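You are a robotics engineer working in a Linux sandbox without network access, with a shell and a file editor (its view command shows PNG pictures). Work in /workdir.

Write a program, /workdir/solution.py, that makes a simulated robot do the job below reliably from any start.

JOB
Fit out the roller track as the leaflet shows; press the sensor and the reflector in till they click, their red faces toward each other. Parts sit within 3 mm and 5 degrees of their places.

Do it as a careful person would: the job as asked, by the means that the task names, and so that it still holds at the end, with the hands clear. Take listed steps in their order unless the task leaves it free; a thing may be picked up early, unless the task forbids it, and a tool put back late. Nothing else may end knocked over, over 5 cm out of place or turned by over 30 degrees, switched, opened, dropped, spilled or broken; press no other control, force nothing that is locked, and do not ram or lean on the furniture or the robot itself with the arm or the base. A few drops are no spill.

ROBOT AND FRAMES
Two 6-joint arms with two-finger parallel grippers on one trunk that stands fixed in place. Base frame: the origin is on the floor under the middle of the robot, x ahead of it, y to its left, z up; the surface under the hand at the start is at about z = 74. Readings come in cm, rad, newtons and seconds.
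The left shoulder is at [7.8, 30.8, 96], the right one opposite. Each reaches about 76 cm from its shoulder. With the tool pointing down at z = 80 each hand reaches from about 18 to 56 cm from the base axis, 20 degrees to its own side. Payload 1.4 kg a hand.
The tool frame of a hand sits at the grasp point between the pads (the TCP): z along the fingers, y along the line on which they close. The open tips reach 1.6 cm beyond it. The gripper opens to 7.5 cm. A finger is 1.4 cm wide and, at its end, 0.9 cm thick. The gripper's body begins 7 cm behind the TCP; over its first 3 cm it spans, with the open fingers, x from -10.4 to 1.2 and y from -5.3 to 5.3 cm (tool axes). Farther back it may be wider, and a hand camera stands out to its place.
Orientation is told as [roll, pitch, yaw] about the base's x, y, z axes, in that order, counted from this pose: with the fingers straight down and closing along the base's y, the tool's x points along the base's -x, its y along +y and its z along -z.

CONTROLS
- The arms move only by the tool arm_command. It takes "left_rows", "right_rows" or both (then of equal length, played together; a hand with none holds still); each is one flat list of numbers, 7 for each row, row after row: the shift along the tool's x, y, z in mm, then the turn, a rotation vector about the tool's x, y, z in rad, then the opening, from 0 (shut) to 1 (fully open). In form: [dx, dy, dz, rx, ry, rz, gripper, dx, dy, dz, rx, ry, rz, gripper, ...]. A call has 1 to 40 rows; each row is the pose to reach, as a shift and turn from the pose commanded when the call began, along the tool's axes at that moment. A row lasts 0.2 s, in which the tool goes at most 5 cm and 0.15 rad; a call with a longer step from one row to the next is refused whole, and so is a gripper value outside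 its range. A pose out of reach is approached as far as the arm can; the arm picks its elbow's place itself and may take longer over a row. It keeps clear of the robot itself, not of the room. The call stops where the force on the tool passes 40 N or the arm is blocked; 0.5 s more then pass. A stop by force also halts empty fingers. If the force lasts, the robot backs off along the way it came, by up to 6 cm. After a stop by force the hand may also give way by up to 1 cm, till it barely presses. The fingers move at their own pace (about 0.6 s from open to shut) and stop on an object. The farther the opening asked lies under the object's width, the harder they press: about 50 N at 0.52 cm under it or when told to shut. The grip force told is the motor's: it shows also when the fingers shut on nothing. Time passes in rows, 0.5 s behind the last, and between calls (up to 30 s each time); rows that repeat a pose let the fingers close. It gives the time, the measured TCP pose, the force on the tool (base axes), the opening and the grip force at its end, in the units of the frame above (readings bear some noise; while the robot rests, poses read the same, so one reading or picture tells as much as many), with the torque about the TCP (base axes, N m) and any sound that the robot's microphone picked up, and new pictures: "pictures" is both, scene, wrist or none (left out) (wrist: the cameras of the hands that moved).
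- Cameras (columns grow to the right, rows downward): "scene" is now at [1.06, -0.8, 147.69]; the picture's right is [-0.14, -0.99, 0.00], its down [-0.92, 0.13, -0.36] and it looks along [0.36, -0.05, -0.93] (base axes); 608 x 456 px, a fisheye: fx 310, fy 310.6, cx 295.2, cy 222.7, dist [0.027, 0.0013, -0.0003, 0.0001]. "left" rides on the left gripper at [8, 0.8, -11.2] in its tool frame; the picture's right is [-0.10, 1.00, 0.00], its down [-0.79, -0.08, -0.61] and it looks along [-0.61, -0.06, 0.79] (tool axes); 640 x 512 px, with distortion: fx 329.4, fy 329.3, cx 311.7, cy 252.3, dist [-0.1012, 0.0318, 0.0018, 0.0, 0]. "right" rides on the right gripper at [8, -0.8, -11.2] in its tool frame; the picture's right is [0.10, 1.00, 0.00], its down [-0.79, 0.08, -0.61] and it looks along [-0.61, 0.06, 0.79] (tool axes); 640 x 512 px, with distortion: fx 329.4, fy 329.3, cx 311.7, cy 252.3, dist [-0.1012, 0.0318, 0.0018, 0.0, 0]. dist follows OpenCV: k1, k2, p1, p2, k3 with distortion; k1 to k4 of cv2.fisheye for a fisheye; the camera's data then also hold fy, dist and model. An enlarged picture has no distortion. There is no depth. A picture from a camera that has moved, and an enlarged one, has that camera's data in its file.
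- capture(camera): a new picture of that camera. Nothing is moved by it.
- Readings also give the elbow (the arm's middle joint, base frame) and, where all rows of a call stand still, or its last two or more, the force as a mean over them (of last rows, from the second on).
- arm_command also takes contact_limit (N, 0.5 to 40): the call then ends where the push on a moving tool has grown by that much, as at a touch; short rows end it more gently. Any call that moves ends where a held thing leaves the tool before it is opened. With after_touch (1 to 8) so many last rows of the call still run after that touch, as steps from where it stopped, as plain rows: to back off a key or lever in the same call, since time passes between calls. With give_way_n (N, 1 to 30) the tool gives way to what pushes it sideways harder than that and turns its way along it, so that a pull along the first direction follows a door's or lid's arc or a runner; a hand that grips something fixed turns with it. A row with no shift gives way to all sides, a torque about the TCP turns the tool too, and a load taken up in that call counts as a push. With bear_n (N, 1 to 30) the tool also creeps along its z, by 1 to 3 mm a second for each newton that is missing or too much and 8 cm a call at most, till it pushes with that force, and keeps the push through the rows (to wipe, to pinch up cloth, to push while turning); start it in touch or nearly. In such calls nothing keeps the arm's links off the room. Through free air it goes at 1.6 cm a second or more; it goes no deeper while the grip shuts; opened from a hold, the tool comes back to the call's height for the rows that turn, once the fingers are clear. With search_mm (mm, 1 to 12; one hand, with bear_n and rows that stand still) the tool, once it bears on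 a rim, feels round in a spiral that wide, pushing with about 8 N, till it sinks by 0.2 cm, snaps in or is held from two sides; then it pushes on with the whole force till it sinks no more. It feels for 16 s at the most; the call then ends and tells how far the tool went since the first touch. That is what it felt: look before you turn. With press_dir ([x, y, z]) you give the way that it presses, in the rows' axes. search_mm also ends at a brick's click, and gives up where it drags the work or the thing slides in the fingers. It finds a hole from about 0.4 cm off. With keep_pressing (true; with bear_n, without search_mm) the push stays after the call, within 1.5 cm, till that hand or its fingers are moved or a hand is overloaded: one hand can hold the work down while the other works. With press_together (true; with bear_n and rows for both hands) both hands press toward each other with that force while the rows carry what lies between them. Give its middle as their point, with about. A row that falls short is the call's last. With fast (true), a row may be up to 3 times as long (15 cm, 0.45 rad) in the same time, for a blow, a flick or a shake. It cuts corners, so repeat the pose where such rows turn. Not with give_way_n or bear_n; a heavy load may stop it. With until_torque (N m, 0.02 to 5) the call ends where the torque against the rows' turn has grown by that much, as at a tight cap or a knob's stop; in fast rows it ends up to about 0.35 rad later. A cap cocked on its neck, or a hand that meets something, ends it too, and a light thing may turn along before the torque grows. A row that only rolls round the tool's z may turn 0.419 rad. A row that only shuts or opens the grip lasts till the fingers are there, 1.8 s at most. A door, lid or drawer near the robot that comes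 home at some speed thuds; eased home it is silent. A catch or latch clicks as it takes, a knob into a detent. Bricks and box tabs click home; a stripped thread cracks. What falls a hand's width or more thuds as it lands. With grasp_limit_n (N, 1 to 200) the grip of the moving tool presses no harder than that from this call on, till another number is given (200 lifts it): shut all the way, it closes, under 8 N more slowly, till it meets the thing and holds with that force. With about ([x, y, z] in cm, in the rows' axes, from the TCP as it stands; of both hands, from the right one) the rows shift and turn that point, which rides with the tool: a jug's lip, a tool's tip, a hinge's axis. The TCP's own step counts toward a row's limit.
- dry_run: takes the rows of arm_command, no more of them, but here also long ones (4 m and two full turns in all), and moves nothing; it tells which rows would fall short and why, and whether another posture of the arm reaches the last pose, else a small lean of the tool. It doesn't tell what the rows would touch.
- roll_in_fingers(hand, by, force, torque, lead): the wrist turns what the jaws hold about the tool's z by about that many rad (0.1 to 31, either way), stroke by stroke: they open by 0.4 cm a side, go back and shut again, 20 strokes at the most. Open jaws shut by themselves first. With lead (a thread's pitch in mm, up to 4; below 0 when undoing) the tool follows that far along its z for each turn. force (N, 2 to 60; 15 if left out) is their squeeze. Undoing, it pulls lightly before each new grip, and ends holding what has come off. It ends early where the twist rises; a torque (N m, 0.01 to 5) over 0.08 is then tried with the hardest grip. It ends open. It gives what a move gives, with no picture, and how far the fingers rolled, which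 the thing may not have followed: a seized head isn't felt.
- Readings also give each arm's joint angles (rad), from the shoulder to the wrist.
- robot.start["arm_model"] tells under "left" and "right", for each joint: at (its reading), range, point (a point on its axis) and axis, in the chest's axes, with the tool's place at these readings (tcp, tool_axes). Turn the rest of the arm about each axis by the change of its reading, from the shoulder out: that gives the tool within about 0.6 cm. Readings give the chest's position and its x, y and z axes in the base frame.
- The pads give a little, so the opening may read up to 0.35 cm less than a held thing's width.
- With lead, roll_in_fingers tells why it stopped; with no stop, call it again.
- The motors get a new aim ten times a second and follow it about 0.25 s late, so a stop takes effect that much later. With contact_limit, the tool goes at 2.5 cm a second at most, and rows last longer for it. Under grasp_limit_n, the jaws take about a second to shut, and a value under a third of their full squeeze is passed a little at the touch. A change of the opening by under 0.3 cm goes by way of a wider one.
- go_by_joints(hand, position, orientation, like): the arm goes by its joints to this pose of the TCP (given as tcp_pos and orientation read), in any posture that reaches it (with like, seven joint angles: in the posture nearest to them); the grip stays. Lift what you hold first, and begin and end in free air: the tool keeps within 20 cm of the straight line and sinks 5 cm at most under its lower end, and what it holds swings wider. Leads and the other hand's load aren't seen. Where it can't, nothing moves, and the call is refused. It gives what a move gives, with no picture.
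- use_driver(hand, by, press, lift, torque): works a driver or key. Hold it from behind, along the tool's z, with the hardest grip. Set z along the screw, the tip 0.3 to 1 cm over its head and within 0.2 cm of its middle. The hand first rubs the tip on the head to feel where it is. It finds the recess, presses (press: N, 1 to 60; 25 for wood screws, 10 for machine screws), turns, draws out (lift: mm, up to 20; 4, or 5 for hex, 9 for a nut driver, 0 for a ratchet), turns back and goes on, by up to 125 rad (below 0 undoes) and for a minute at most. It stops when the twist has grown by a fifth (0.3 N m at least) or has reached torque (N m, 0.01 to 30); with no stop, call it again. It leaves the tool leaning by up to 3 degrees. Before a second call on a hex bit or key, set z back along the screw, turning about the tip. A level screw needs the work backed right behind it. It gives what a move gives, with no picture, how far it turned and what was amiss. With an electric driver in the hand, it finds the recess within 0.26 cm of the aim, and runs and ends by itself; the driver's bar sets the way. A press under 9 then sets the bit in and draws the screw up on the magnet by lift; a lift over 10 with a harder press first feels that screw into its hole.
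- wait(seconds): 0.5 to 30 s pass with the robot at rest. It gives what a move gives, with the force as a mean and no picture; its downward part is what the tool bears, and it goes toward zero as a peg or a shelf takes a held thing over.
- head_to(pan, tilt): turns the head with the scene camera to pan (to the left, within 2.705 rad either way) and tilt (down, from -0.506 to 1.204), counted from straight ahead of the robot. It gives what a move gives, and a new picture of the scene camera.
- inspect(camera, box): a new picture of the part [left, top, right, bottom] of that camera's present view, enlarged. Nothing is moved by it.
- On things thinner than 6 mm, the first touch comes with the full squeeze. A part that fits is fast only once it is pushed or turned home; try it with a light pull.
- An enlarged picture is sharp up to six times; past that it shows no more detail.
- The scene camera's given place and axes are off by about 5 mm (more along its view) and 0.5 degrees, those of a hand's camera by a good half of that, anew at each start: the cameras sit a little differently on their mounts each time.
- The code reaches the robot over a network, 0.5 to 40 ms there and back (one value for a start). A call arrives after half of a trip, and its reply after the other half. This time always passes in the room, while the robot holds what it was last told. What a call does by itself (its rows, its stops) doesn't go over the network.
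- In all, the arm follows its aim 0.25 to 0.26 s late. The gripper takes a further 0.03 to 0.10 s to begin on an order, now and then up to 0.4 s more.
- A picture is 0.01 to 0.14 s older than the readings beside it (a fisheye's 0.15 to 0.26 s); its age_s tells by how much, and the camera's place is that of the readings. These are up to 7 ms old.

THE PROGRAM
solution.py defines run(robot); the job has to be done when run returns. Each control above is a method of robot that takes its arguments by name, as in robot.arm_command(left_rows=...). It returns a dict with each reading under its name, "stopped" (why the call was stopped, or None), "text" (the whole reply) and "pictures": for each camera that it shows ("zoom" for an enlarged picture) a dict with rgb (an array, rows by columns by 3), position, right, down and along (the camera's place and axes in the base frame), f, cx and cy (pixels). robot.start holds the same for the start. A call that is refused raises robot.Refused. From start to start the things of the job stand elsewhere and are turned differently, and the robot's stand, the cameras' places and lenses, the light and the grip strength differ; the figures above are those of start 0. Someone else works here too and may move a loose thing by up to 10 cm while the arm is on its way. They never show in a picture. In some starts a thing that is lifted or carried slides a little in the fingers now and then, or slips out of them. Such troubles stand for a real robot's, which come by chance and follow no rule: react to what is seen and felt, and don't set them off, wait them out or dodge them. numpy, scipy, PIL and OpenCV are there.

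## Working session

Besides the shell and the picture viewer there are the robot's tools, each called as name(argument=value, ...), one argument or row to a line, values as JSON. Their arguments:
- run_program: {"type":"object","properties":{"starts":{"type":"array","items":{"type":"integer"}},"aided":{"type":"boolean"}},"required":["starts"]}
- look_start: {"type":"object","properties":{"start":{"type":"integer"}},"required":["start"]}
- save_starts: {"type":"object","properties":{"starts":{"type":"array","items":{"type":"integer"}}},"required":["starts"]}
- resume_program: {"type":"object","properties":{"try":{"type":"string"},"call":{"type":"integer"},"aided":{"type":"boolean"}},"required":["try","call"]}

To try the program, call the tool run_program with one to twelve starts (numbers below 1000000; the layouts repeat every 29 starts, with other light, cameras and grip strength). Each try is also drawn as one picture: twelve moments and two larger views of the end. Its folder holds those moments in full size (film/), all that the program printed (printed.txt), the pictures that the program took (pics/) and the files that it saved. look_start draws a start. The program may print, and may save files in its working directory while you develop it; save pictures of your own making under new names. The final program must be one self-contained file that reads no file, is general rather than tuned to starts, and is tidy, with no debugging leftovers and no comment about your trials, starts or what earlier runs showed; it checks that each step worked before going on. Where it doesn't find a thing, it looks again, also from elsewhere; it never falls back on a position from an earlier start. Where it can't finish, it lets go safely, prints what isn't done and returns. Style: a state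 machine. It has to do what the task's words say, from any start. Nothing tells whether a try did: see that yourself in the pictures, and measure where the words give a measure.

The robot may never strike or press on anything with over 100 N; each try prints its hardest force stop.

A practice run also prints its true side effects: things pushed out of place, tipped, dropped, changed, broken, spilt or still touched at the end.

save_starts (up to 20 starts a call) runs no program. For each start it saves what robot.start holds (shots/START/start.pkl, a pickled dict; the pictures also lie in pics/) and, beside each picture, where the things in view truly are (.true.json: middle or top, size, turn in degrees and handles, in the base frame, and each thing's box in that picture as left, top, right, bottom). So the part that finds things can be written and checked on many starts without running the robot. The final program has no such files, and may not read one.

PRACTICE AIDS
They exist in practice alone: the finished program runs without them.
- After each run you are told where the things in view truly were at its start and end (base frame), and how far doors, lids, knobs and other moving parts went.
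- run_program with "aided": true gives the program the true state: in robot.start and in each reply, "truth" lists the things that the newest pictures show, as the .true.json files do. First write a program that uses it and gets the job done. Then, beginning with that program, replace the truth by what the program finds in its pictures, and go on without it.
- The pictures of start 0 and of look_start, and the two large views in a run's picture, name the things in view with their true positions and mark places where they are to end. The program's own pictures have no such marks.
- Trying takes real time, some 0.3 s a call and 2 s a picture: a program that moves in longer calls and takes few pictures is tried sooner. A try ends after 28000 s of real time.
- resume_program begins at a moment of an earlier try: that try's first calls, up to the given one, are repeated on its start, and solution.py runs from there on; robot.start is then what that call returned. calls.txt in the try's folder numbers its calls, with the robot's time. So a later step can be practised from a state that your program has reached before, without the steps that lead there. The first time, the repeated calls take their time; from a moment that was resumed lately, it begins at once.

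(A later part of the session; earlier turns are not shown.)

```bash
cd /workdir; cat src/50_bench.py src/60_plan.py
```

```text
# ------------------------------------------------------------------------ parts and the bench


class Kind:
    """A sort of part. Its frame has the world's axes when it sits in its place.

    holds: ways to grip it, each (tool x, width, pad points, depths); a pad point lies `depth`
    beyond the TCP. twins: turns that leave the part as it is. entry: how far above its place it
    is just clear of the track.
    """

    def __init__(self, name, shape, paint, places, entry, twins, holds):
        self.name, self.shape, self.paint, self.entry = name, shape, paint, entry
        self.places = [pose(at) for at in places]
        self.twins = pose(axes=turn(np.array(twins) * DEG))
        self.rolls = name.endswith("roller")
        self.body = shape.solids[0].corners
        self.middle = self.body.mean(0)
        self.radius = np.linalg.norm(shape.corners - self.middle, axis=1).max()
        self.cloud = shape.points[::max(1, len(shape.points) // 300)]
        self.rests = [np.eye(3)] if self.rolls else self.stable_attitudes()
        self.grips, self.widths, self.grip_costs = (np.array(column) for column in zip(*self.list_grips(holds)))

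    def stable_attitudes(self):
        """The ways it can lie on a level surface; the first is upright."""
        hull, rests = ConvexHull(self.shape.corners), [np.eye(3)]
        for plane in hull.equations[np.argsort(hull.equations[:, 3] + hull.equations[:, :3] @ self.middle)[::-1]]:
            down = plane[:3]
            foot = self.middle - (down @ self.middle + plane[3]) * down
            known = max(-(rest @ twin[:3, :3] @ down)[2] for rest in rests for twin in self.twins) > 0.99
            if not known and (hull.equations[:, :3] @ foot + hull.equations[:, 3]).max() < 1e-6 and -(down @ self.middle + plane[3]) < 2.5:
                rests.append(Rotation.align_vectors([-Z], [down])[0].as_matrix())
        return rests

    def list_grips(self, holds):
        for forward, width, pads, depths in holds:
            upright = np.c_[forward, np.cross(-Z, forward), -Z]
            for (rank, pad), (level, depth), pitch in itertools.product(pads, enumerate(depths), span(-60, 60, 7.5)):
                grip = pose(pad, upright @ turn(Y * pitch * DEG)) @ pose(-Z * depth)
                if not self.shape.holds(place(grip, finger_points(width + 0.3) + 0.2 * Z)).any():
                    yield grip, width, rank + 0.5 * level + (pitch / 30) ** 2

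    def settled(self, frame):
        """The twin of a pose that has the part's z uppermost."""
        if self.rolls:
            side = unit(np.cross(Z, frame[:3, 0]))
            return pose(frame[:3, 3], np.c_[frame[:3, 0], side, np.cross(frame[:3, 0], side)])
        return max(frame @ self.twins, key=lambda twin: round(twin[2, 2], 3))

    def lying(self, attitude, spots):
        """Poses with this attitude and the part's middle over spots on its support."""
        lift = -place(pose(axes=attitude), self.shape.corners)[:, 2].min()
        return pose(spots + Z * lift - attitude @ self.middle * (1, 1, 0), attitude)


@functools.lru_cache(maxsize=None)
def finger_points(width):
    """Points on the fingers' outline, in the tool frame."""
    z = span(1.6, -5.3, 0.4)
    back = np.interp(-z, [-1.6, 1.02, 4.0, 5.3], [-0.7, -2.7, -5.5, -9.5])
    thick = np.interp(-z, [-1.6, 1.0, 4.0, 5.3], [0.85, 0.95, 1.95, 2.3])
    rows = [np.c_[x + 0 * z, width / 2 + share * thick, z] for x in (back, 0.7) for share in (0, 0.5, 1)]
    points = np.vstack(rows + [lattice([-0.25, 0.25], width / 2 + np.array([0, 0.43, 0.85]), [1.6])])
    return np.vstack([points, points * (1, -1, 1)])


BODY_POINTS = np.vstack([lattice(span(-10.4, 1.2, 1.5), span(-5.3, 5.3, 1.5), [-7.0]),
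                         lattice([-10.4, -6.5, -2.6, 1.2], span(-5.3, 5.3, 1.8), [-8.5, -10.0]),
                         lattice(span(6.2, 9.8, 1.2), span(-2.4, 2.4, 1.6), [-10.3, -12.0, -14.0]),
                         lattice(span(1.0, 5.0, 1.4), [-2.0, 0.0, 2.0], [-11.5])]
                        + [ring((-4.4, 0, z), 3.8, count=12) for z in span(-11, -23, 2)])

HALF_TURNS = [(0, 0, 0), (0, 0, 180), (0, 180, 0), (180, 0, 0)]
ROLLER_HOLDS = [(-X, 2.2, [(0.8 * abs(x), (x, 0, 0)) for x in (0, -0.8, 0.8, -1.6, 1.6, -2.4, 2.4)], (0.8, 0.95, 1.1, 1.25))]
ROLLER_PLACES = [(0, y, 4.47) for y in NOTCHES]
BRAKE = Kind("brake roller", roller_shape("red"), "red", ROLLER_PLACES[2::3], 1.35, HALF_TURNS[:2], ROLLER_HOLDS)
STEEL = Kind("steel roller", roller_shape("steel"), "steel", [ROLLER_PLACES[k] for k in (0, 1, 3, 4, 6)], 1.35, HALF_TURNS[:2], ROLLER_HOLDS)
GUIDE = Kind("side guide", guide_shape(), "yellow", [(x, 1.3, RAIL_TOP + 0.9) for x in (5.2, -5.2)], 1.2, HALF_TURNS,
             [(-Y, 1.6, [(0, (0, -4, 0)), (0.3, (0, -5, 0)), (0.6, (0, -3.2, 0)), (1.5, (0, -6.5, 0))], (1.05, 1.2, 1.35))])
STOP = Kind("end stop", stop_shape(), "orange", [(0, STOP_SLOT, 5.75)], 2.75, HALF_TURNS,
            [(-X, 0.8, [(0, (0, 0, 1.6)), (0.7, (-1.5, 0, 1.6)), (0.7, (1.5, 0, 1.6))], (0.0, 0.7))])
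SENSOR = Kind("sensor", sensor_shape(), "blue", [(-SOCKET_X, SOCKET_Y, POST_TOP)], 1.05, HALF_TURNS[:1],
              [(way, 1.95, [(0, (0, 0, 2.0)), (0.5, (0, 0, 2.4))], (0.6, 0.9, 1.15)) for way in (X, -X, Y, -Y)])
REFLECTOR = Kind("reflector", reflector_shape(), "white", [(SOCKET_X, SOCKET_Y, POST_TOP)], 1.0, HALF_TURNS[:1],
                 [(way, width, [(0, (0, 0, 2.5))], (0.3, 0.7, 1.15)) for way, width in ((X, 2.96), (-X, 2.96), (Y, 1.05), (-Y, 1.05))])
KINDS = [BRAKE, STEEL, GUIDE, STOP, SENSOR, REFLECTOR]


class Part:
    def __init__(self, kind, frame, merit):
        self.kind, self.pose, self.merit = kind, kind.settled(frame), merit
        self.goal = None

    @property
    def middle(self):
        return place(self.pose, self.kind.middle[None])[0]

    @property
    def thing(self):
        return self.pose, self.kind.shape.solids

    def overlaps(self, other):
        cores = [place(inverse(b.pose) @ a.pose, (a.kind.cloud + a.kind.middle) / 2) for a, b in ((self, other), (other, self))]
        return other.kind.shape.holds(cores[0]).mean() + self.kind.shape.holds(cores[1]).mean() > 0.05


class Relief:
    """The height of everything on the bench, on a grid."""

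    CELL, ORIGIN, SIZE = 0.1, np.array([-36.0, -76.0]), (860, 1570)

    def __init__(self, things, under=None):
        self.heights = np.zeros(self.SIZE, np.float32) if under is None else under.heights.copy()
        self.grown = {0: self.heights}
        for frame, solids in things:
            for solid in solids:
                cells = (place(frame, solid.corners)[:, :2] - self.ORIGIN) / self.CELL
                (a, b), (c, d) = np.clip([np.floor(cells.min(0)), np.ceil(cells.max(0)) + 1], 0, self.SIZE).astype(int)
                points = lattice(np.arange(a, c), np.arange(b, d), [0])[:, :2] * self.CELL + self.ORIGIN
                normals = solid.normals @ frame[:3, :3].T
                rise = np.where(np.abs(normals[:, 2]) < 1e-6, 1e-6, normals[:, 2])
                levels = (normals @ frame[:3, 3] - solid.offsets + 0.01 - points @ normals[:, :2].T) / rise
                top, bottom = levels[:, rise > 0].min(1), levels[:, rise < 0].max(1)
                window = self.heights[a:c, b:d]
                np.maximum(window, np.where(top > bottom, top, 0).reshape(window.shape), out=window)

    def under(self, points, margin=0.0):
        """The greatest height within `margin` around each point."""
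        if margin not in self.grown:
            size = 2 * round(margin / self.CELL) + 1
            self.grown[margin] = cv2.dilate(self.heights, cv2.getStructuringElement(cv2.MORPH_ELLIPSE, (size, size)))
        return sample(self.grown[margin], ((points[..., :2] - self.ORIGIN) / self.CELL)[..., ::-1], cv2.INTER_NEAREST)

    def clearance(self, frames, points, margin):
        """For each frame, the least height of its points over the relief."""
        points = place(frames.astype(np.float32), points.astype(np.float32))
        return (points[..., 2] - self.under(points, margin)).min(-1)


class Bench:
    """What is known to stand on the bench."""

    def __init__(self, leaflet):
        self.parts = []
        self.leaflet = leaflet
        self.fixed = Relief([(np.eye(4), FIXTURES.solids + PALLET + NEXT_BENCH), (leaflet, LEAFLET_BULK)])

    def things(self, but=None):
        return [part.thing for part in self.parts if part is not but]

    def blockers(self, but=None):
        return self.things(but) + [(np.eye(4), TRACK_BULK), (self.leaflet, LEAFLET.solids)]

    def explain(self, view):
        shapes = [(np.eye(4), FIXTURES), (np.eye(4), BENCH_TOP), (self.leaflet, LEAFLET)]
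        return view.explain(shapes, [place(self.leaflet, LEAFLET.corners), PALLET[0].corners])

    def relief(self, but=None):
        return Relief(self.things(but), self.fixed)

    def find(self, view, kind, around=None, radius=np.inf, toppled=False):
        """All that looks like a part of this kind in the view, the likeliest first."""
        spots = lattice(span(BENCH_X[0] + 0.5, BENCH_X[1], 0.3), span(BENCH_Y[0] + 0.5, BENCH_Y[1], 0.3), [0])
        if around is not None:
            spots = spots[np.linalg.norm(spots[:, :2] - around[:2], axis=1) < radius]
        spots = spots[view.shows(spots + Z, slack=np.inf)]
        spots[:, 2] = self.fixed.under(spots, 0.4)
        spots = spots[spots[:, 2] < 1.9]
        spots[:, 2] = np.where((spots[:, 2] > 0.9) & (np.abs(spots[:, 1]) > 20), 0.6, spots[:, 2])
        circle = 2 * np.pi / (1 + (len(kind.twins) > 1))
        yaws = turn(np.outer(span(0, circle, min(0.26, 0.55 / kind.radius))[:-1], Z))
        painted = np.maximum(view.paint(kind.paint), view.paint("glass") * ("glass" in kind.shape.paints))
        found = []
        for rest in kind.rests if toppled else kind.rests[:1]:
            heights = place(kind.lying(rest, np.zeros(3)), kind.body)[:, 2]
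            likely = spots[sample(painted, view.project(spots + Z * heights.max())[0]) > 0.65]
            for start in search(view, kind.shape, likely + Z * heights.mean(), yaws @ rest, 8 + 5 * len(kind.places), kind.middle):
                result = fit(view, kind.shape, start, resting_spread(kind, start, 0.4, 5), (5, 4, 3, 2, 2))
                found.append(Part(kind, result.pose, result.merit))
        found = distinct(found, 0.07)[:3 + len(kind.places)]
        for part in found:
            result = fit_widely(view, kind.shape, part.pose, resting_spread(kind, part.pose, 0.3, 4), tries=800, count=4)
            part.pose, part.merit = kind.settled(result.pose), result.merit
        return distinct(found, 0.1)


def distinct(parts, least):
    """The parts with some merit, the likeliest first, without those that overlap a likelier one."""
    kept = []
    for part in sorted(parts, key=lambda part: -part.merit * min(part.kind.radius, 5) ** 0.3):
        if part.merit > least and not any(part.overlaps(other) for other in kept):
            kept.append(part)
    return kept


def resting_spread(kind, frame, shift, degrees):
    """The doubt about a part that rests on something, given the doubt about its place and heading."""
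    if kind.rolls:
        return spread([shift, shift, 0.3], [1, 4, degrees], kind.settled(frame)[:3, :3])
    return spread([shift, shift, 0.15], [1.5, 1.5, degrees])


# ---------------------------------------------------------------------------------- planning

GAPS = (0.25, 0.5, 0.8)
SPINS = (0, -8, 8, -15, 15)


class Reach:
    """The best way for an arm to take each grip on a part that has a given pose.

    When the part is picked, a roller may also be taken askew about its axis, and the fingers should
    open wide; when it is put down, they need only just let go.
    """

    def __init__(self, arm, kind, frame, relief, picking, among=None):
        spins = np.array(SPINS if picking and kind.rolls else (0,))
        twins = (frame @ kind.twins[:, None] @ pose(axes=turn(np.outer(spins * DEG, X)))).reshape(-1, 4, 4)
        tools = twins[:, None] @ kind.grips
        costs = np.tile((spins / 7.0) ** 2, len(kind.twins))[:, None] + np.zeros(len(kind.grips))
        gaps = np.zeros(costs.shape)
        live = (tools[..., 2, 2] < -0.4) & (np.linalg.norm(tools[..., :2, 3] - arm.shoulder[:2], axis=-1) < 75)
        live &= True if among is None else among
        for width in np.unique(kind.widths):
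            free = live & (kind.widths == width)
            for room in GAPS if picking else GAPS[:1]:
                free[free] = relief.clearance(tools[free], finger_points(width + 2 * room), 0.2) > 0.17
                gaps[free] = room
            near = (gaps > 0) & (kind.widths == width)
            fin = finger_points(width + 1.0)
            costs[near] += 1.5 * (relief.clearance(tools[near], fin[fin[:, 2] < 0], 0.6) < 0.5)
        live &= gaps > 0
        live[live] = relief.clearance(tools[live], BODY_POINTS, 1.0) > 0.6
        costs[live] += ramp(relief.clearance(tools[live], BODY_POINTS, 2.0), 3, -1) * 2 + picking * 5 * (0.8 - gaps[live])
        if live.any():
            joints, room = arm.solve(tools[live])
            room = np.minimum(room, arm.solve(raised(tools[live], 3.0), joints)[1])
            costs[live] += np.where(room > 0.03, 5 * ramp(room, 0.4, 0.03) ** 2, np.inf)
        costs[~live] = np.inf
        best = (costs.argmin(0), np.arange(len(kind.grips)))
        self.costs, self.gaps, self.twins = costs[best], gaps[best], twins[best[0]]


class Move:
    """One arm takes a part from where it lies and puts it at a target."""

    def __init__(self, arm, part, pick, put, goal=None):
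        kind = part.kind
        costs = kind.grip_costs + pick.costs + put.costs
        best = costs.argmin()
        self.arm, self.part, self.goal, self.cost = arm, part, goal, costs[best]
        self.grip, self.width, self.gap = kind.grips[best], kind.widths[best], pick.gaps[best]
        self.source, self.target = pick.twins[best], put.twins[best]


def plan_direct(bench, arms, parts, goals):
    """The easiest move of one of the parts straight to one of the places, the first one preferred."""
    moves = []
    for goal in goals:
        for part, arm in itertools.product(parts, arms):
            relief = bench.relief(but=part)
            pick = Reach(arm, part.kind, part.pose, relief, True)
            if np.isfinite(pick.costs).any():
                moves.append(Move(arm, part, pick, Reach(arm, part.kind, goal, relief, False, np.isfinite(pick.costs)), goal))
        if any(np.isfinite(move.cost) for move in moves):
            return min(moves, key=lambda move: move.cost)
    return None


def free_spots(bench, part, arm, relief, count):
    """Poses in which the part can stand on open, level bench beside the track, the best first."""
    kind = part.kind
    spots = lattice(span(BENCH_X[0] + 3.5, 26, 1.0), span(BENCH_Y[0] + 3.5, 50, 1.0), [0])
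    spots = spots[(np.abs(spots[:, 0]) > 10) | (np.abs(spots[:, 1]) > 19.5)]
    spots[:, 2] = bench.fixed.under(spots)
    spots = spots[spots[:, 2] < 0.7]
    ranked = []
    for yaw in span(0, 2 * np.pi / min(2, len(kind.twins)), np.pi / 6)[:-1]:
        frames = kind.lying(turn(Z * yaw), spots)
        points = place(frames, kind.cloud[::4])
        level = (np.abs(relief.under(points) - spots[:, 2:]).max(1) < 0.05) & (points[..., 0].min(1) > BENCH_X[0] + 2)
        crowding = np.array([relief.under(points, margin).max(1) - spots[:, 2] for margin in (0.6, 1.5, 3.0)])
        cost = (ramp(crowding[1:], 0, 2.5).sum(0) * 2 + spots[:, 2] + np.linalg.norm(spots - part.middle, axis=1) / 30
                + ((np.linalg.norm(spots[:, :2] - arm.shoulder[:2], axis=1) - 37) / 14) ** 2)
        cost[~level | (crowding[0] > 0.05)] = np.inf
        for rank in range(4):
            best = cost.argmin()
            if np.isfinite(cost[best]):
                ranked.append((cost[best], rank, frames[best]))
                cost[np.linalg.norm(spots - spots[best], axis=1) < 8] = np.inf
    return [(cost, frame) for cost, _, frame in sorted(ranked, key=lambda entry: entry[0] + entry[1])[:count]]


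def plan_aside(bench, arms, part, goal):
    """A move to a spot on the bench from which an arm can take the part on to its place."""
    kind, relief, moves = part.kind, bench.relief(but=part), []
    ends = [Reach(arm, kind, goal, bench.fixed, False) for arm in arms]
    for arm in arms:
        pick = Reach(arm, kind, part.pose, relief, True)
        among = kind.grip_costs + pick.costs < np.sort(kind.grip_costs + pick.costs)[60]
        for cost, frame in free_spots(bench, part, arm, relief, 24) if among.any() else ():
            move = Move(arm, part, pick, Reach(arm, kind, frame, relief, False, among))
            if move.cost + cost < min([other.cost for other in moves], default=np.inf):
                onward = [kind.grip_costs + end.costs + Reach(other, kind, frame, relief, True, kind.grip_costs + end.costs < 6).costs
                          for other, end in zip(arms, ends)]
                move.cost += cost + min(np.min(onward), 25)
                moves.append(move)
    return min(moves, key=lambda move: move.cost, default=None)


def escape(arm, joints, points, relief, height):
    """Postures that lead from this one up into free air, drawing the hand in where it must."""
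    tool, postures = arm.tool_at(joints), [joints]
    inward = unit((arm.shoulder - tool[:3, 3]) * (1, 1, 0))
    for rise in span(1.5, 21, 1.5):
        if relief.clearance(arm.tool_at(postures[-1]), points, 2.0) > height:
            break
        pulls = span(0, max(rise - 3, 0), 1.0)
        tried, room = arm.solve(pose(rise * Z + np.outer(pulls, inward)) @ tool, postures[-1])
        if not (room > 0.02).any():
            break
        postures.append(tried[np.argmax(room > 0.02)])
    return postures


def plan_route(arm, goal, relief, load):
    """Legs (lists of postures) from here to the goal: up, across and down. None if there is no way."""
    points = np.vstack([finger_points(round(max(arm.opening, arm.reading("width")), 1))[::2], BODY_POINTS, load])
    for height, folded in itertools.product((3.0, 6.0, 10.0), (0, 0.5, 1)):
        up, down = escape(arm, arm.aim, points, relief, height), escape(arm, goal, points, relief, height)
        middle = (up[-1] + down[-1]) / 2
        middle[1:5] += folded * (arm.PARKED - middle)[1:5]
        across = [up[-1], middle, down[-1]]
        if relief.clearance(arm.tool_at(subdivided(across, 20)), points, 2.0).min() > 2.0:
            return [leg for leg in (up, across, down[::-1]) if len(leg) > 1]
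    return None
```

```bash
cd /workdir; cat dev/tk.py dev/plan_test.py dev/survey_test.py dev/collect.py dev/ba3.py; ls shots/0 shots/0/pics; cat shots/0/pics/000_scene.true.json | head -c 2500
```

```text
import sys; sys.path.insert(0,'/workdir/dev')
from lib import *
import pickle,glob,time
np.set_printoptions(precision=2,suppress=True,linewidth=170)
def save(fn,rgb): cv2.imwrite('/workdir/pics/'+fn,np.ascontiguousarray(rgb[:,:,::-1]))
def data(s): return pickle.load(open(sorted(glob.glob(f'/workdir/runs/01[23]_start{s}/D.pkl'))[-1],'rb'))
def tile(ims,cols):
    h=max(i.shape[0] for i in ims); w=max(i.shape[1] for i in ims)
    ims=[np.pad(i,((0,h-i.shape[0]),(0,w-i.shape[1]),(0,0))) for i in ims]; ims+=[ims[0]*0]*(-len(ims)%cols)
    return np.vstack([np.hstack(ims[k:k+cols]) for k in range(0,len(ims),cols)])
def ortho(views,z,x0,x1,y0,y1,s):
    P=lattice(np.arange(x1,x0,-1/s),np.arange(y1,y0,-1/s),[z]).reshape(len(np.arange(x1,x0,-1/s)),-1,3); out=np.zeros(P.shape,np.uint8)
    for v in views:
        uv=v.project(P)[0]; ok=sample(v.void,uv,cv2.INTER_NEAREST,9)==0; out[ok]=sample(v.rgb,uv)[ok]
    return out
def draw(im,v,sh,fr,col=(255,0,255),s=1):
    i=sh.edges_seen(local(fr,v.eye)); P=place(fr,sh.points[i]); P=P[v.shows(P)]
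    for u,w in (v.project(P)[0]+.5)*s-.5: cv2.circle(im,(int(u*16),int(w*16)),10,col,-1,cv2.LINE_AA,4)
    return im
from tk import *
NAMES={'brake roller':BRAKE,'steel roller':STEEL,'side guide':GUIDE,'end stop':STOP,'light sensor':SENSOR,'reflector':REFLECTOR}
LX=[13.4,14.6,14.1,15.1,14.5,12.2,13.5,12.2,14.5,13.5,14.8,14.5,14.5,14.5,14.9]
class R: pass
def scene(s):
    D=data(s); r=R(); r.start=D['start']; arms=[Arm(r,h) for h in('left','right')]; c=D['track']-[.15,.1,0]
    for a in arms: a.base=pose(-c)
    B=Bench(pose([LX[s],-1,0]))
    for t in D['head']['truth']:
        if t['name'] in NAMES:
            k=NAMES[t['name']]; Rm=turn(Z*(t['yaw']+90)*DEG); p=np.array(t['centre'])-c
            if k is SENSOR: p=p-Rm@[-.39,0,1.08]
            if k is REFLECTOR: p=p-Z*1.4
            if k is GUIDE: p[2]=.9
            B.parts.append(Part(k,pose(p,Rm),1))
    return B,arms
def txt(m):
    t=m.source@m.grip; u=m.target@m.grip
    return '%s%s %.1f t%d/%d g%.1f'%(m.part.kind.name[:2],m.arm.side[0].upper(),m.cost,np.arccos(-t[2,2])/DEG,np.arccos(-u[2,2])/DEG,m.gap)
if __name__=='__main__':
  for s in map(int,sys.argv[1:]):
    B,arms=scene(s); t0=time.time(); L=[]
    for k in KINDS:
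        for g in k.places:
            for tries in range(6):
                loose=[p for p in B.parts if p.goal is None]; inside=[p for p in loose if abs(p.middle[0])<5 and abs(p.middle[1])<19]
                mine=[p for p in loose if p.kind is k]
                if not mine: L.append('none'); break
                if inside and not(len(inside)==1 and inside[0].kind is k): p=sorted(inside,key=lambda p:p.kind is k)[0]; m=plan_aside(B,arms,p,p.kind.places[0])
                else:
                    m=plan_direct(B,arms,inside or mine,[g])
                    if m is None: m=plan_aside(B,arms,mine[0],g)
                if m is None: L.append('FAIL %s %s'%(k.name,mine[0].middle)); B.parts.remove(mine[0]); break
                L.append(txt(m)+('' if m.goal is not None else ' ASIDE(%.0f,%.0f)'%tuple(m.target[:2,3]))); m.part.pose=m.part.kind.settled(m.target); m.part.goal=m.goal
                if m.goal is not None: break
    print(s,'%.0fs'%(time.time()-t0),' | '.join(l for l in L if 'ASIDE' in l or 'FAIL' in l or float(l.split()[1])>3))
from tk import *
H=pickle.load(open('/workdir/dev/heads.pkl','rb'))
NAMES={'brake roller':BRAKE,'steel roller':STEEL,'side guide':GUIDE,'end stop':STOP,'light sensor':SENSOR,'reflector':REFLECTOR}

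def leaf(v):
    c=search(v,LEAFLET,lattice(span(9,20,.4),span(-8,8,.4),[0]),turn(np.outer(span(-8,8,1)*DEG,Z)),4,step=.8)
    return max((fit(v,LEAFLET,k,spread([1,1,.05],[.1,.1,2]),(12,8,5,3,2)) for k in c),key=lambda f:f.merit).pose
for s in map(int,sys.argv[1:]):
    D=data(s); B=Bench(leaf(View(D['leaflet'],H[s]).block([(np.eye(4),TRACK_BULK)]))); tint=View(D['zooms'][2],H[s]).measure_tint()
    tr=[(NAMES[t['name']],np.array(t['centre'])-D['track']+[.15,.1,0]) for t in D['head']['truth'] if t['name'] in NAMES]
    t0=time.time(); F=[]
    for z in [mosaic(D['head']['pictures']['scene'],D['zooms'])]:
        v=B.explain(View(z,H[s],tint).block(B.blockers()))
        for k in KINDS: F+=B.find(v,k)
    acc=distinct(F,.1)
    L='%d %.0fs'%(s,time.time()-t0)
    for k in KINDS:
        o=[]
        for p in [p for p in acc if p.kind is k][:len(k.places)+1]:
            d=min([np.linalg.norm((p.middle-c)[:2]) for kk,c in tr if kk is k]+[99])
            o.append('%d%s'%(100*p.merit,'' if d<.5 else 'd%.1f'%d if d<1.2 else 'X(%.0f,%.0f)'%tuple(p.middle[:2])))
        L+=' |'+k.name[:2]+' '+' '.join(o)
    print(L)
from lib import *
import pickle
def run(robot):
    D={'start':robot.start}
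    try:
        arms=[Arm(robot,s) for s in('left','right')]
        for a in arms: print(a.play(a.path(a.PARKED)),a.reading('tcp_pos'),np.round(a.joints-a.PARKED,3))
        r=robot.head_to(pan=0.0,tilt=1.0); p=r['pictures']['scene']; D['head']=r; D['zooms']=[]
        t=[x for x in r['truth'] if x['name']=='end stop'] if isinstance(r['truth'],list) else r['truth']
        c=np.array(t[0]['centre'])+[-9.8,38.6,-3.6]; D['track']=c
        C=camera_pose(p)
        for x in(-6,14):
            for y in(-35,-11,13,37):
                uv=lens(p,local(C,c+box((x-12,x+12),(y-14,y+14),(0,2)))); lo,hi=uv.min(0),uv.max(0)
                z=robot.inspect(camera='scene',box=[int(max(0,lo[0])),int(lo[1]),int(min(607,hi[0])),int(hi[1])]); D['zooms'].append(z['pictures']['zoom'])
        uv=lens(p,local(C,c+box((14,30),22,(0,27))))
        lo,hi=uv.min(0),uv.max(0)
        D['leaflet']=robot.inspect(camera='scene',box=[int(max(0,lo[0])),int(lo[1]),int(min(607,hi[0])),int(hi[1])])['pictures']['zoom']
    finally: pickle.dump(D,open('D.pkl','wb'))
# parametric shape fit with the new library: builder(params)->list of corner arrays
from tk import *
def coupled(V0,P):
    # express each point as an affine mix of its solid's edge end points
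    out=[];off=0;E=[]
    for V in V0:
        H=ConvexHull(V); pl=H.equations[:,:3]
        for f,t in enumerate(H.simplices):
            for c,o in enumerate(H.neighbors[f]):
                if o>f and pl[f]@pl[o]<.9999: E.append(np.delete(t,c)+off)
        off+=len(V)
    E=np.array(E);A=np.vstack(V0);a,b=A[E[:,0]],A[E[:,1]];d=b-a
    res=[]
    for p in P:
        t=np.clip(((p-a)*d).sum(1)/(d*d).sum(1),0,1); k=np.linalg.norm(a+t[:,None]*d-p,axis=1).argmin(); res.append((E[k,0],E[k,1],t[k]))
    r=np.array(res); return r[:,0].astype(int),r[:,1].astype(int),r[:,2:]
def bundle(build,par,free,items,reaches=(5,4,3,2,2),step=.3,sd=.5,**kw):
    """items: list of [view,frame,cov or None]"""
    p0=dict(par);par=dict(par)
    for R in reaches:
        V=[np.asarray(v,float) for v in build(par)]; sh=Shape([Solid(v) for v in V],step,**kw); ia,ib,t=coupled(V,sh.points); A=np.vstack(V); dP=[]
        for k in free:
            q=dict(par);q[k]+=1e-3; B=(np.vstack(build(q))-A)/1e-3; dP.append(B[ia]*(1-t)+B[ib]*t)
        dP=np.array(dP); n=len(free); Hs=np.eye(n)/sd**2; g=np.array([p0[k]-par[k] for k in free])/sd**2; ms=[]
        for it in items:
            v,fr,cov=it[:3]
            if cov is not None:
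                if len(it)==3: it.append(fr)
                fr=it[1]=fit(v,sh,fr,cov,(R,R),it[3]).pose
            i=sh.edges_seen(local(fr,v.eye)); i=i[v.shows(place(fr,sh.points[i]))]
            if len(i)<8: continue
            P=place(fr,sh.points[i]); uv,nn=v.edge_normals(P,sh.directions[i]@fr[:3,:3].T); m,c=v.edges_near(uv,nn,R); dep=v.project(P)[1]
            w=sh.weights[i]*c*c/(c*c+25)/(1+(m/(.25*R))**2); pull=np.c_[nn*v.f,-((uv-v.centre)*nn).sum(1)]@v.camera[:3,:3].T/dep[:,None]
            J=np.einsum('kij,ij->ik',dP[:,i],pull@fr[:3,:3]); Hs+=J.T@(w[:,None]*J); g+=J.T@(w*m); ms.append(np.abs(m[c>3]))
            if cov is not None:
                K=np.c_[pull,np.cross(P-fr[:3,3],pull)]; Pi=np.linalg.inv(cov); Hk=np.linalg.inv(K.T@(w[:,None]*K)+Pi); C=J.T@(w[:,None]*K)
                Hs-=C@Hk@C.T; g-=C@Hk@(K.T@(w*m)+Pi@gap(it[3],fr))
        d=np.linalg.solve(Hs,g)
        for k,x in zip(free,d): par[k]+=x
    print('med',np.median(np.concatenate(ms)).round(3),' '.join('%s=%.3f(%.3f)'%(k,par[k],s) for k,s in zip(free,np.sqrt(np.diag(np.linalg.inv(Hs))))))
    return par,sh
shots/0:
pics
start.pkl

shots/0/pics:
000_left.json
000_left.png
000_left.true.json
000_right.json
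000_right.png
000_right.true.json
000_scene.json
000_scene.png
000_scene.true.json
{"time_s": 0.0, "things": [{"name": "steel roller", "centre": [35.5, 14.8, 75.7], "size": [2.2, 10.2, 2.2], "yaw": -90.0, "tilt": 0, "foot_top_z": [74.6, 76.8], "box": [214, 190, 225, 227]}, {"name": "steel roller", "centre": [35.5, 35.0, 75.1], "size": [2.2, 10.2, 2.2], "yaw": -111.0, "tilt": 0, "foot_top_z": [74.0, 76.2], "box": [141, 202, 158, 237]}, {"name": "brake roller", "centre": [47.5, 32.6, 75.6], "size": [2.2, 10.2, 2.2], "yaw": 32.0, "tilt": 9, "foot_top_z": [73.8, 77.4], "box": [145, 167, 173, 191]}, {"name": "steel roller", "centre": [41.7, -4.2, 75.9], "size": [2.2, 10.2, 2.2], "yaw": 169.0, "tilt": 0, "foot_top_z": [74.8, 77.0], "box": [269, 173, 308, 183]}, {"name": "steel roller", "centre": [57.3, 14.8, 75.4], "size": [2.2, 10.2, 2.2], "yaw": -73.0, "tilt": 5, "foot_top_z": [73.9, 76.9], "box": [210, 129, 225, 155]}, {"name": "brake roller", "centre": [26.7, 8.7, 75.1], "size": [2.2, 10.2, 2.2], "yaw": 4.0, "tilt": 0, "foot_top_z": [74.0, 76.2], "box": [226, 231, 265, 245]}, {"name": "steel roller", "centre": [48.6, 16.1, 75.7], "size": [2.2, 10.2, 2.2], "yaw": -11.0, "tilt": 112, "foot_top_z": [74.3, 77.1], "box": [196, 162, 230, 171]}, {"name": "side guide", "centre": [43.8, -38.7, 74.9], "size": [28.0, 1.6, 1.8], "yaw": 0.0, "tilt": 0, "foot_top_z": [74.0, 75.8], "box": [389, 121, 421, 206]}, {"name": "side guide", "centre": [40.9, -43.8, 74.9], "size": [28.0, 1.6, 1.8], "yaw": 0.0, "tilt": 0, "foot_top_z": [74.0, 75.8], "box": [406, 127, 440, 212]}, {"name": "end stop", "centre": [49.7, -49.8, 77.6], "size": [0.8, 10.2, 6.0], "yaw": -90.0, "tilt": 0, "foot_top_z": [74.6, 80.6], "box": [424, 118, 445, 157]}, {"name": "light sensor", "centre": [38.0, -34.3, 76.1], "size":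 [2.0, 2.9, 4.3], "yaw": -129.0, "tilt": 0, "foot_top_z": [74.0, 78.3], "box": [392, 168, 405, 183]}, {"name": "reflector", "centre": [49.1, -32.8, 76.4], "size": [3.0, 1.1, 4.9], "yaw": 150.0, "tilt": 0, "foot_top_z": [74.0, 78.9]}, {"name": "pallet box", "centre": [35.5, 45.6, 75.8], "size": [2.8, 5.6, 2.2], "yaw": -90.0, "tilt": 0, "foot_top_z": [74.7, 76.9], "box": [109, 211, 122, 234]}, {"name": "pallet box", "centre": [35.5, 50.8, 75.8], "size": [2.8, 5.6, 2.2], "yaw": -90.0, "tilt": 0, "foot_top_z": [74.7, 76.9], "box": [93, 214, 107, 236]}, {"name": "pallet box", "centre": [35.5, 56.0, 75.8], "size": [2.8, 5.6, 2.2], "yaw": -90.0, "tilt": 0, "foot_top_z": [74.7, 76.9], "box": [80, 217, 93, 238]}, {"name": "pallet box", "centre": [35.5, 61.2, 75.8], "size": [2.8,
```

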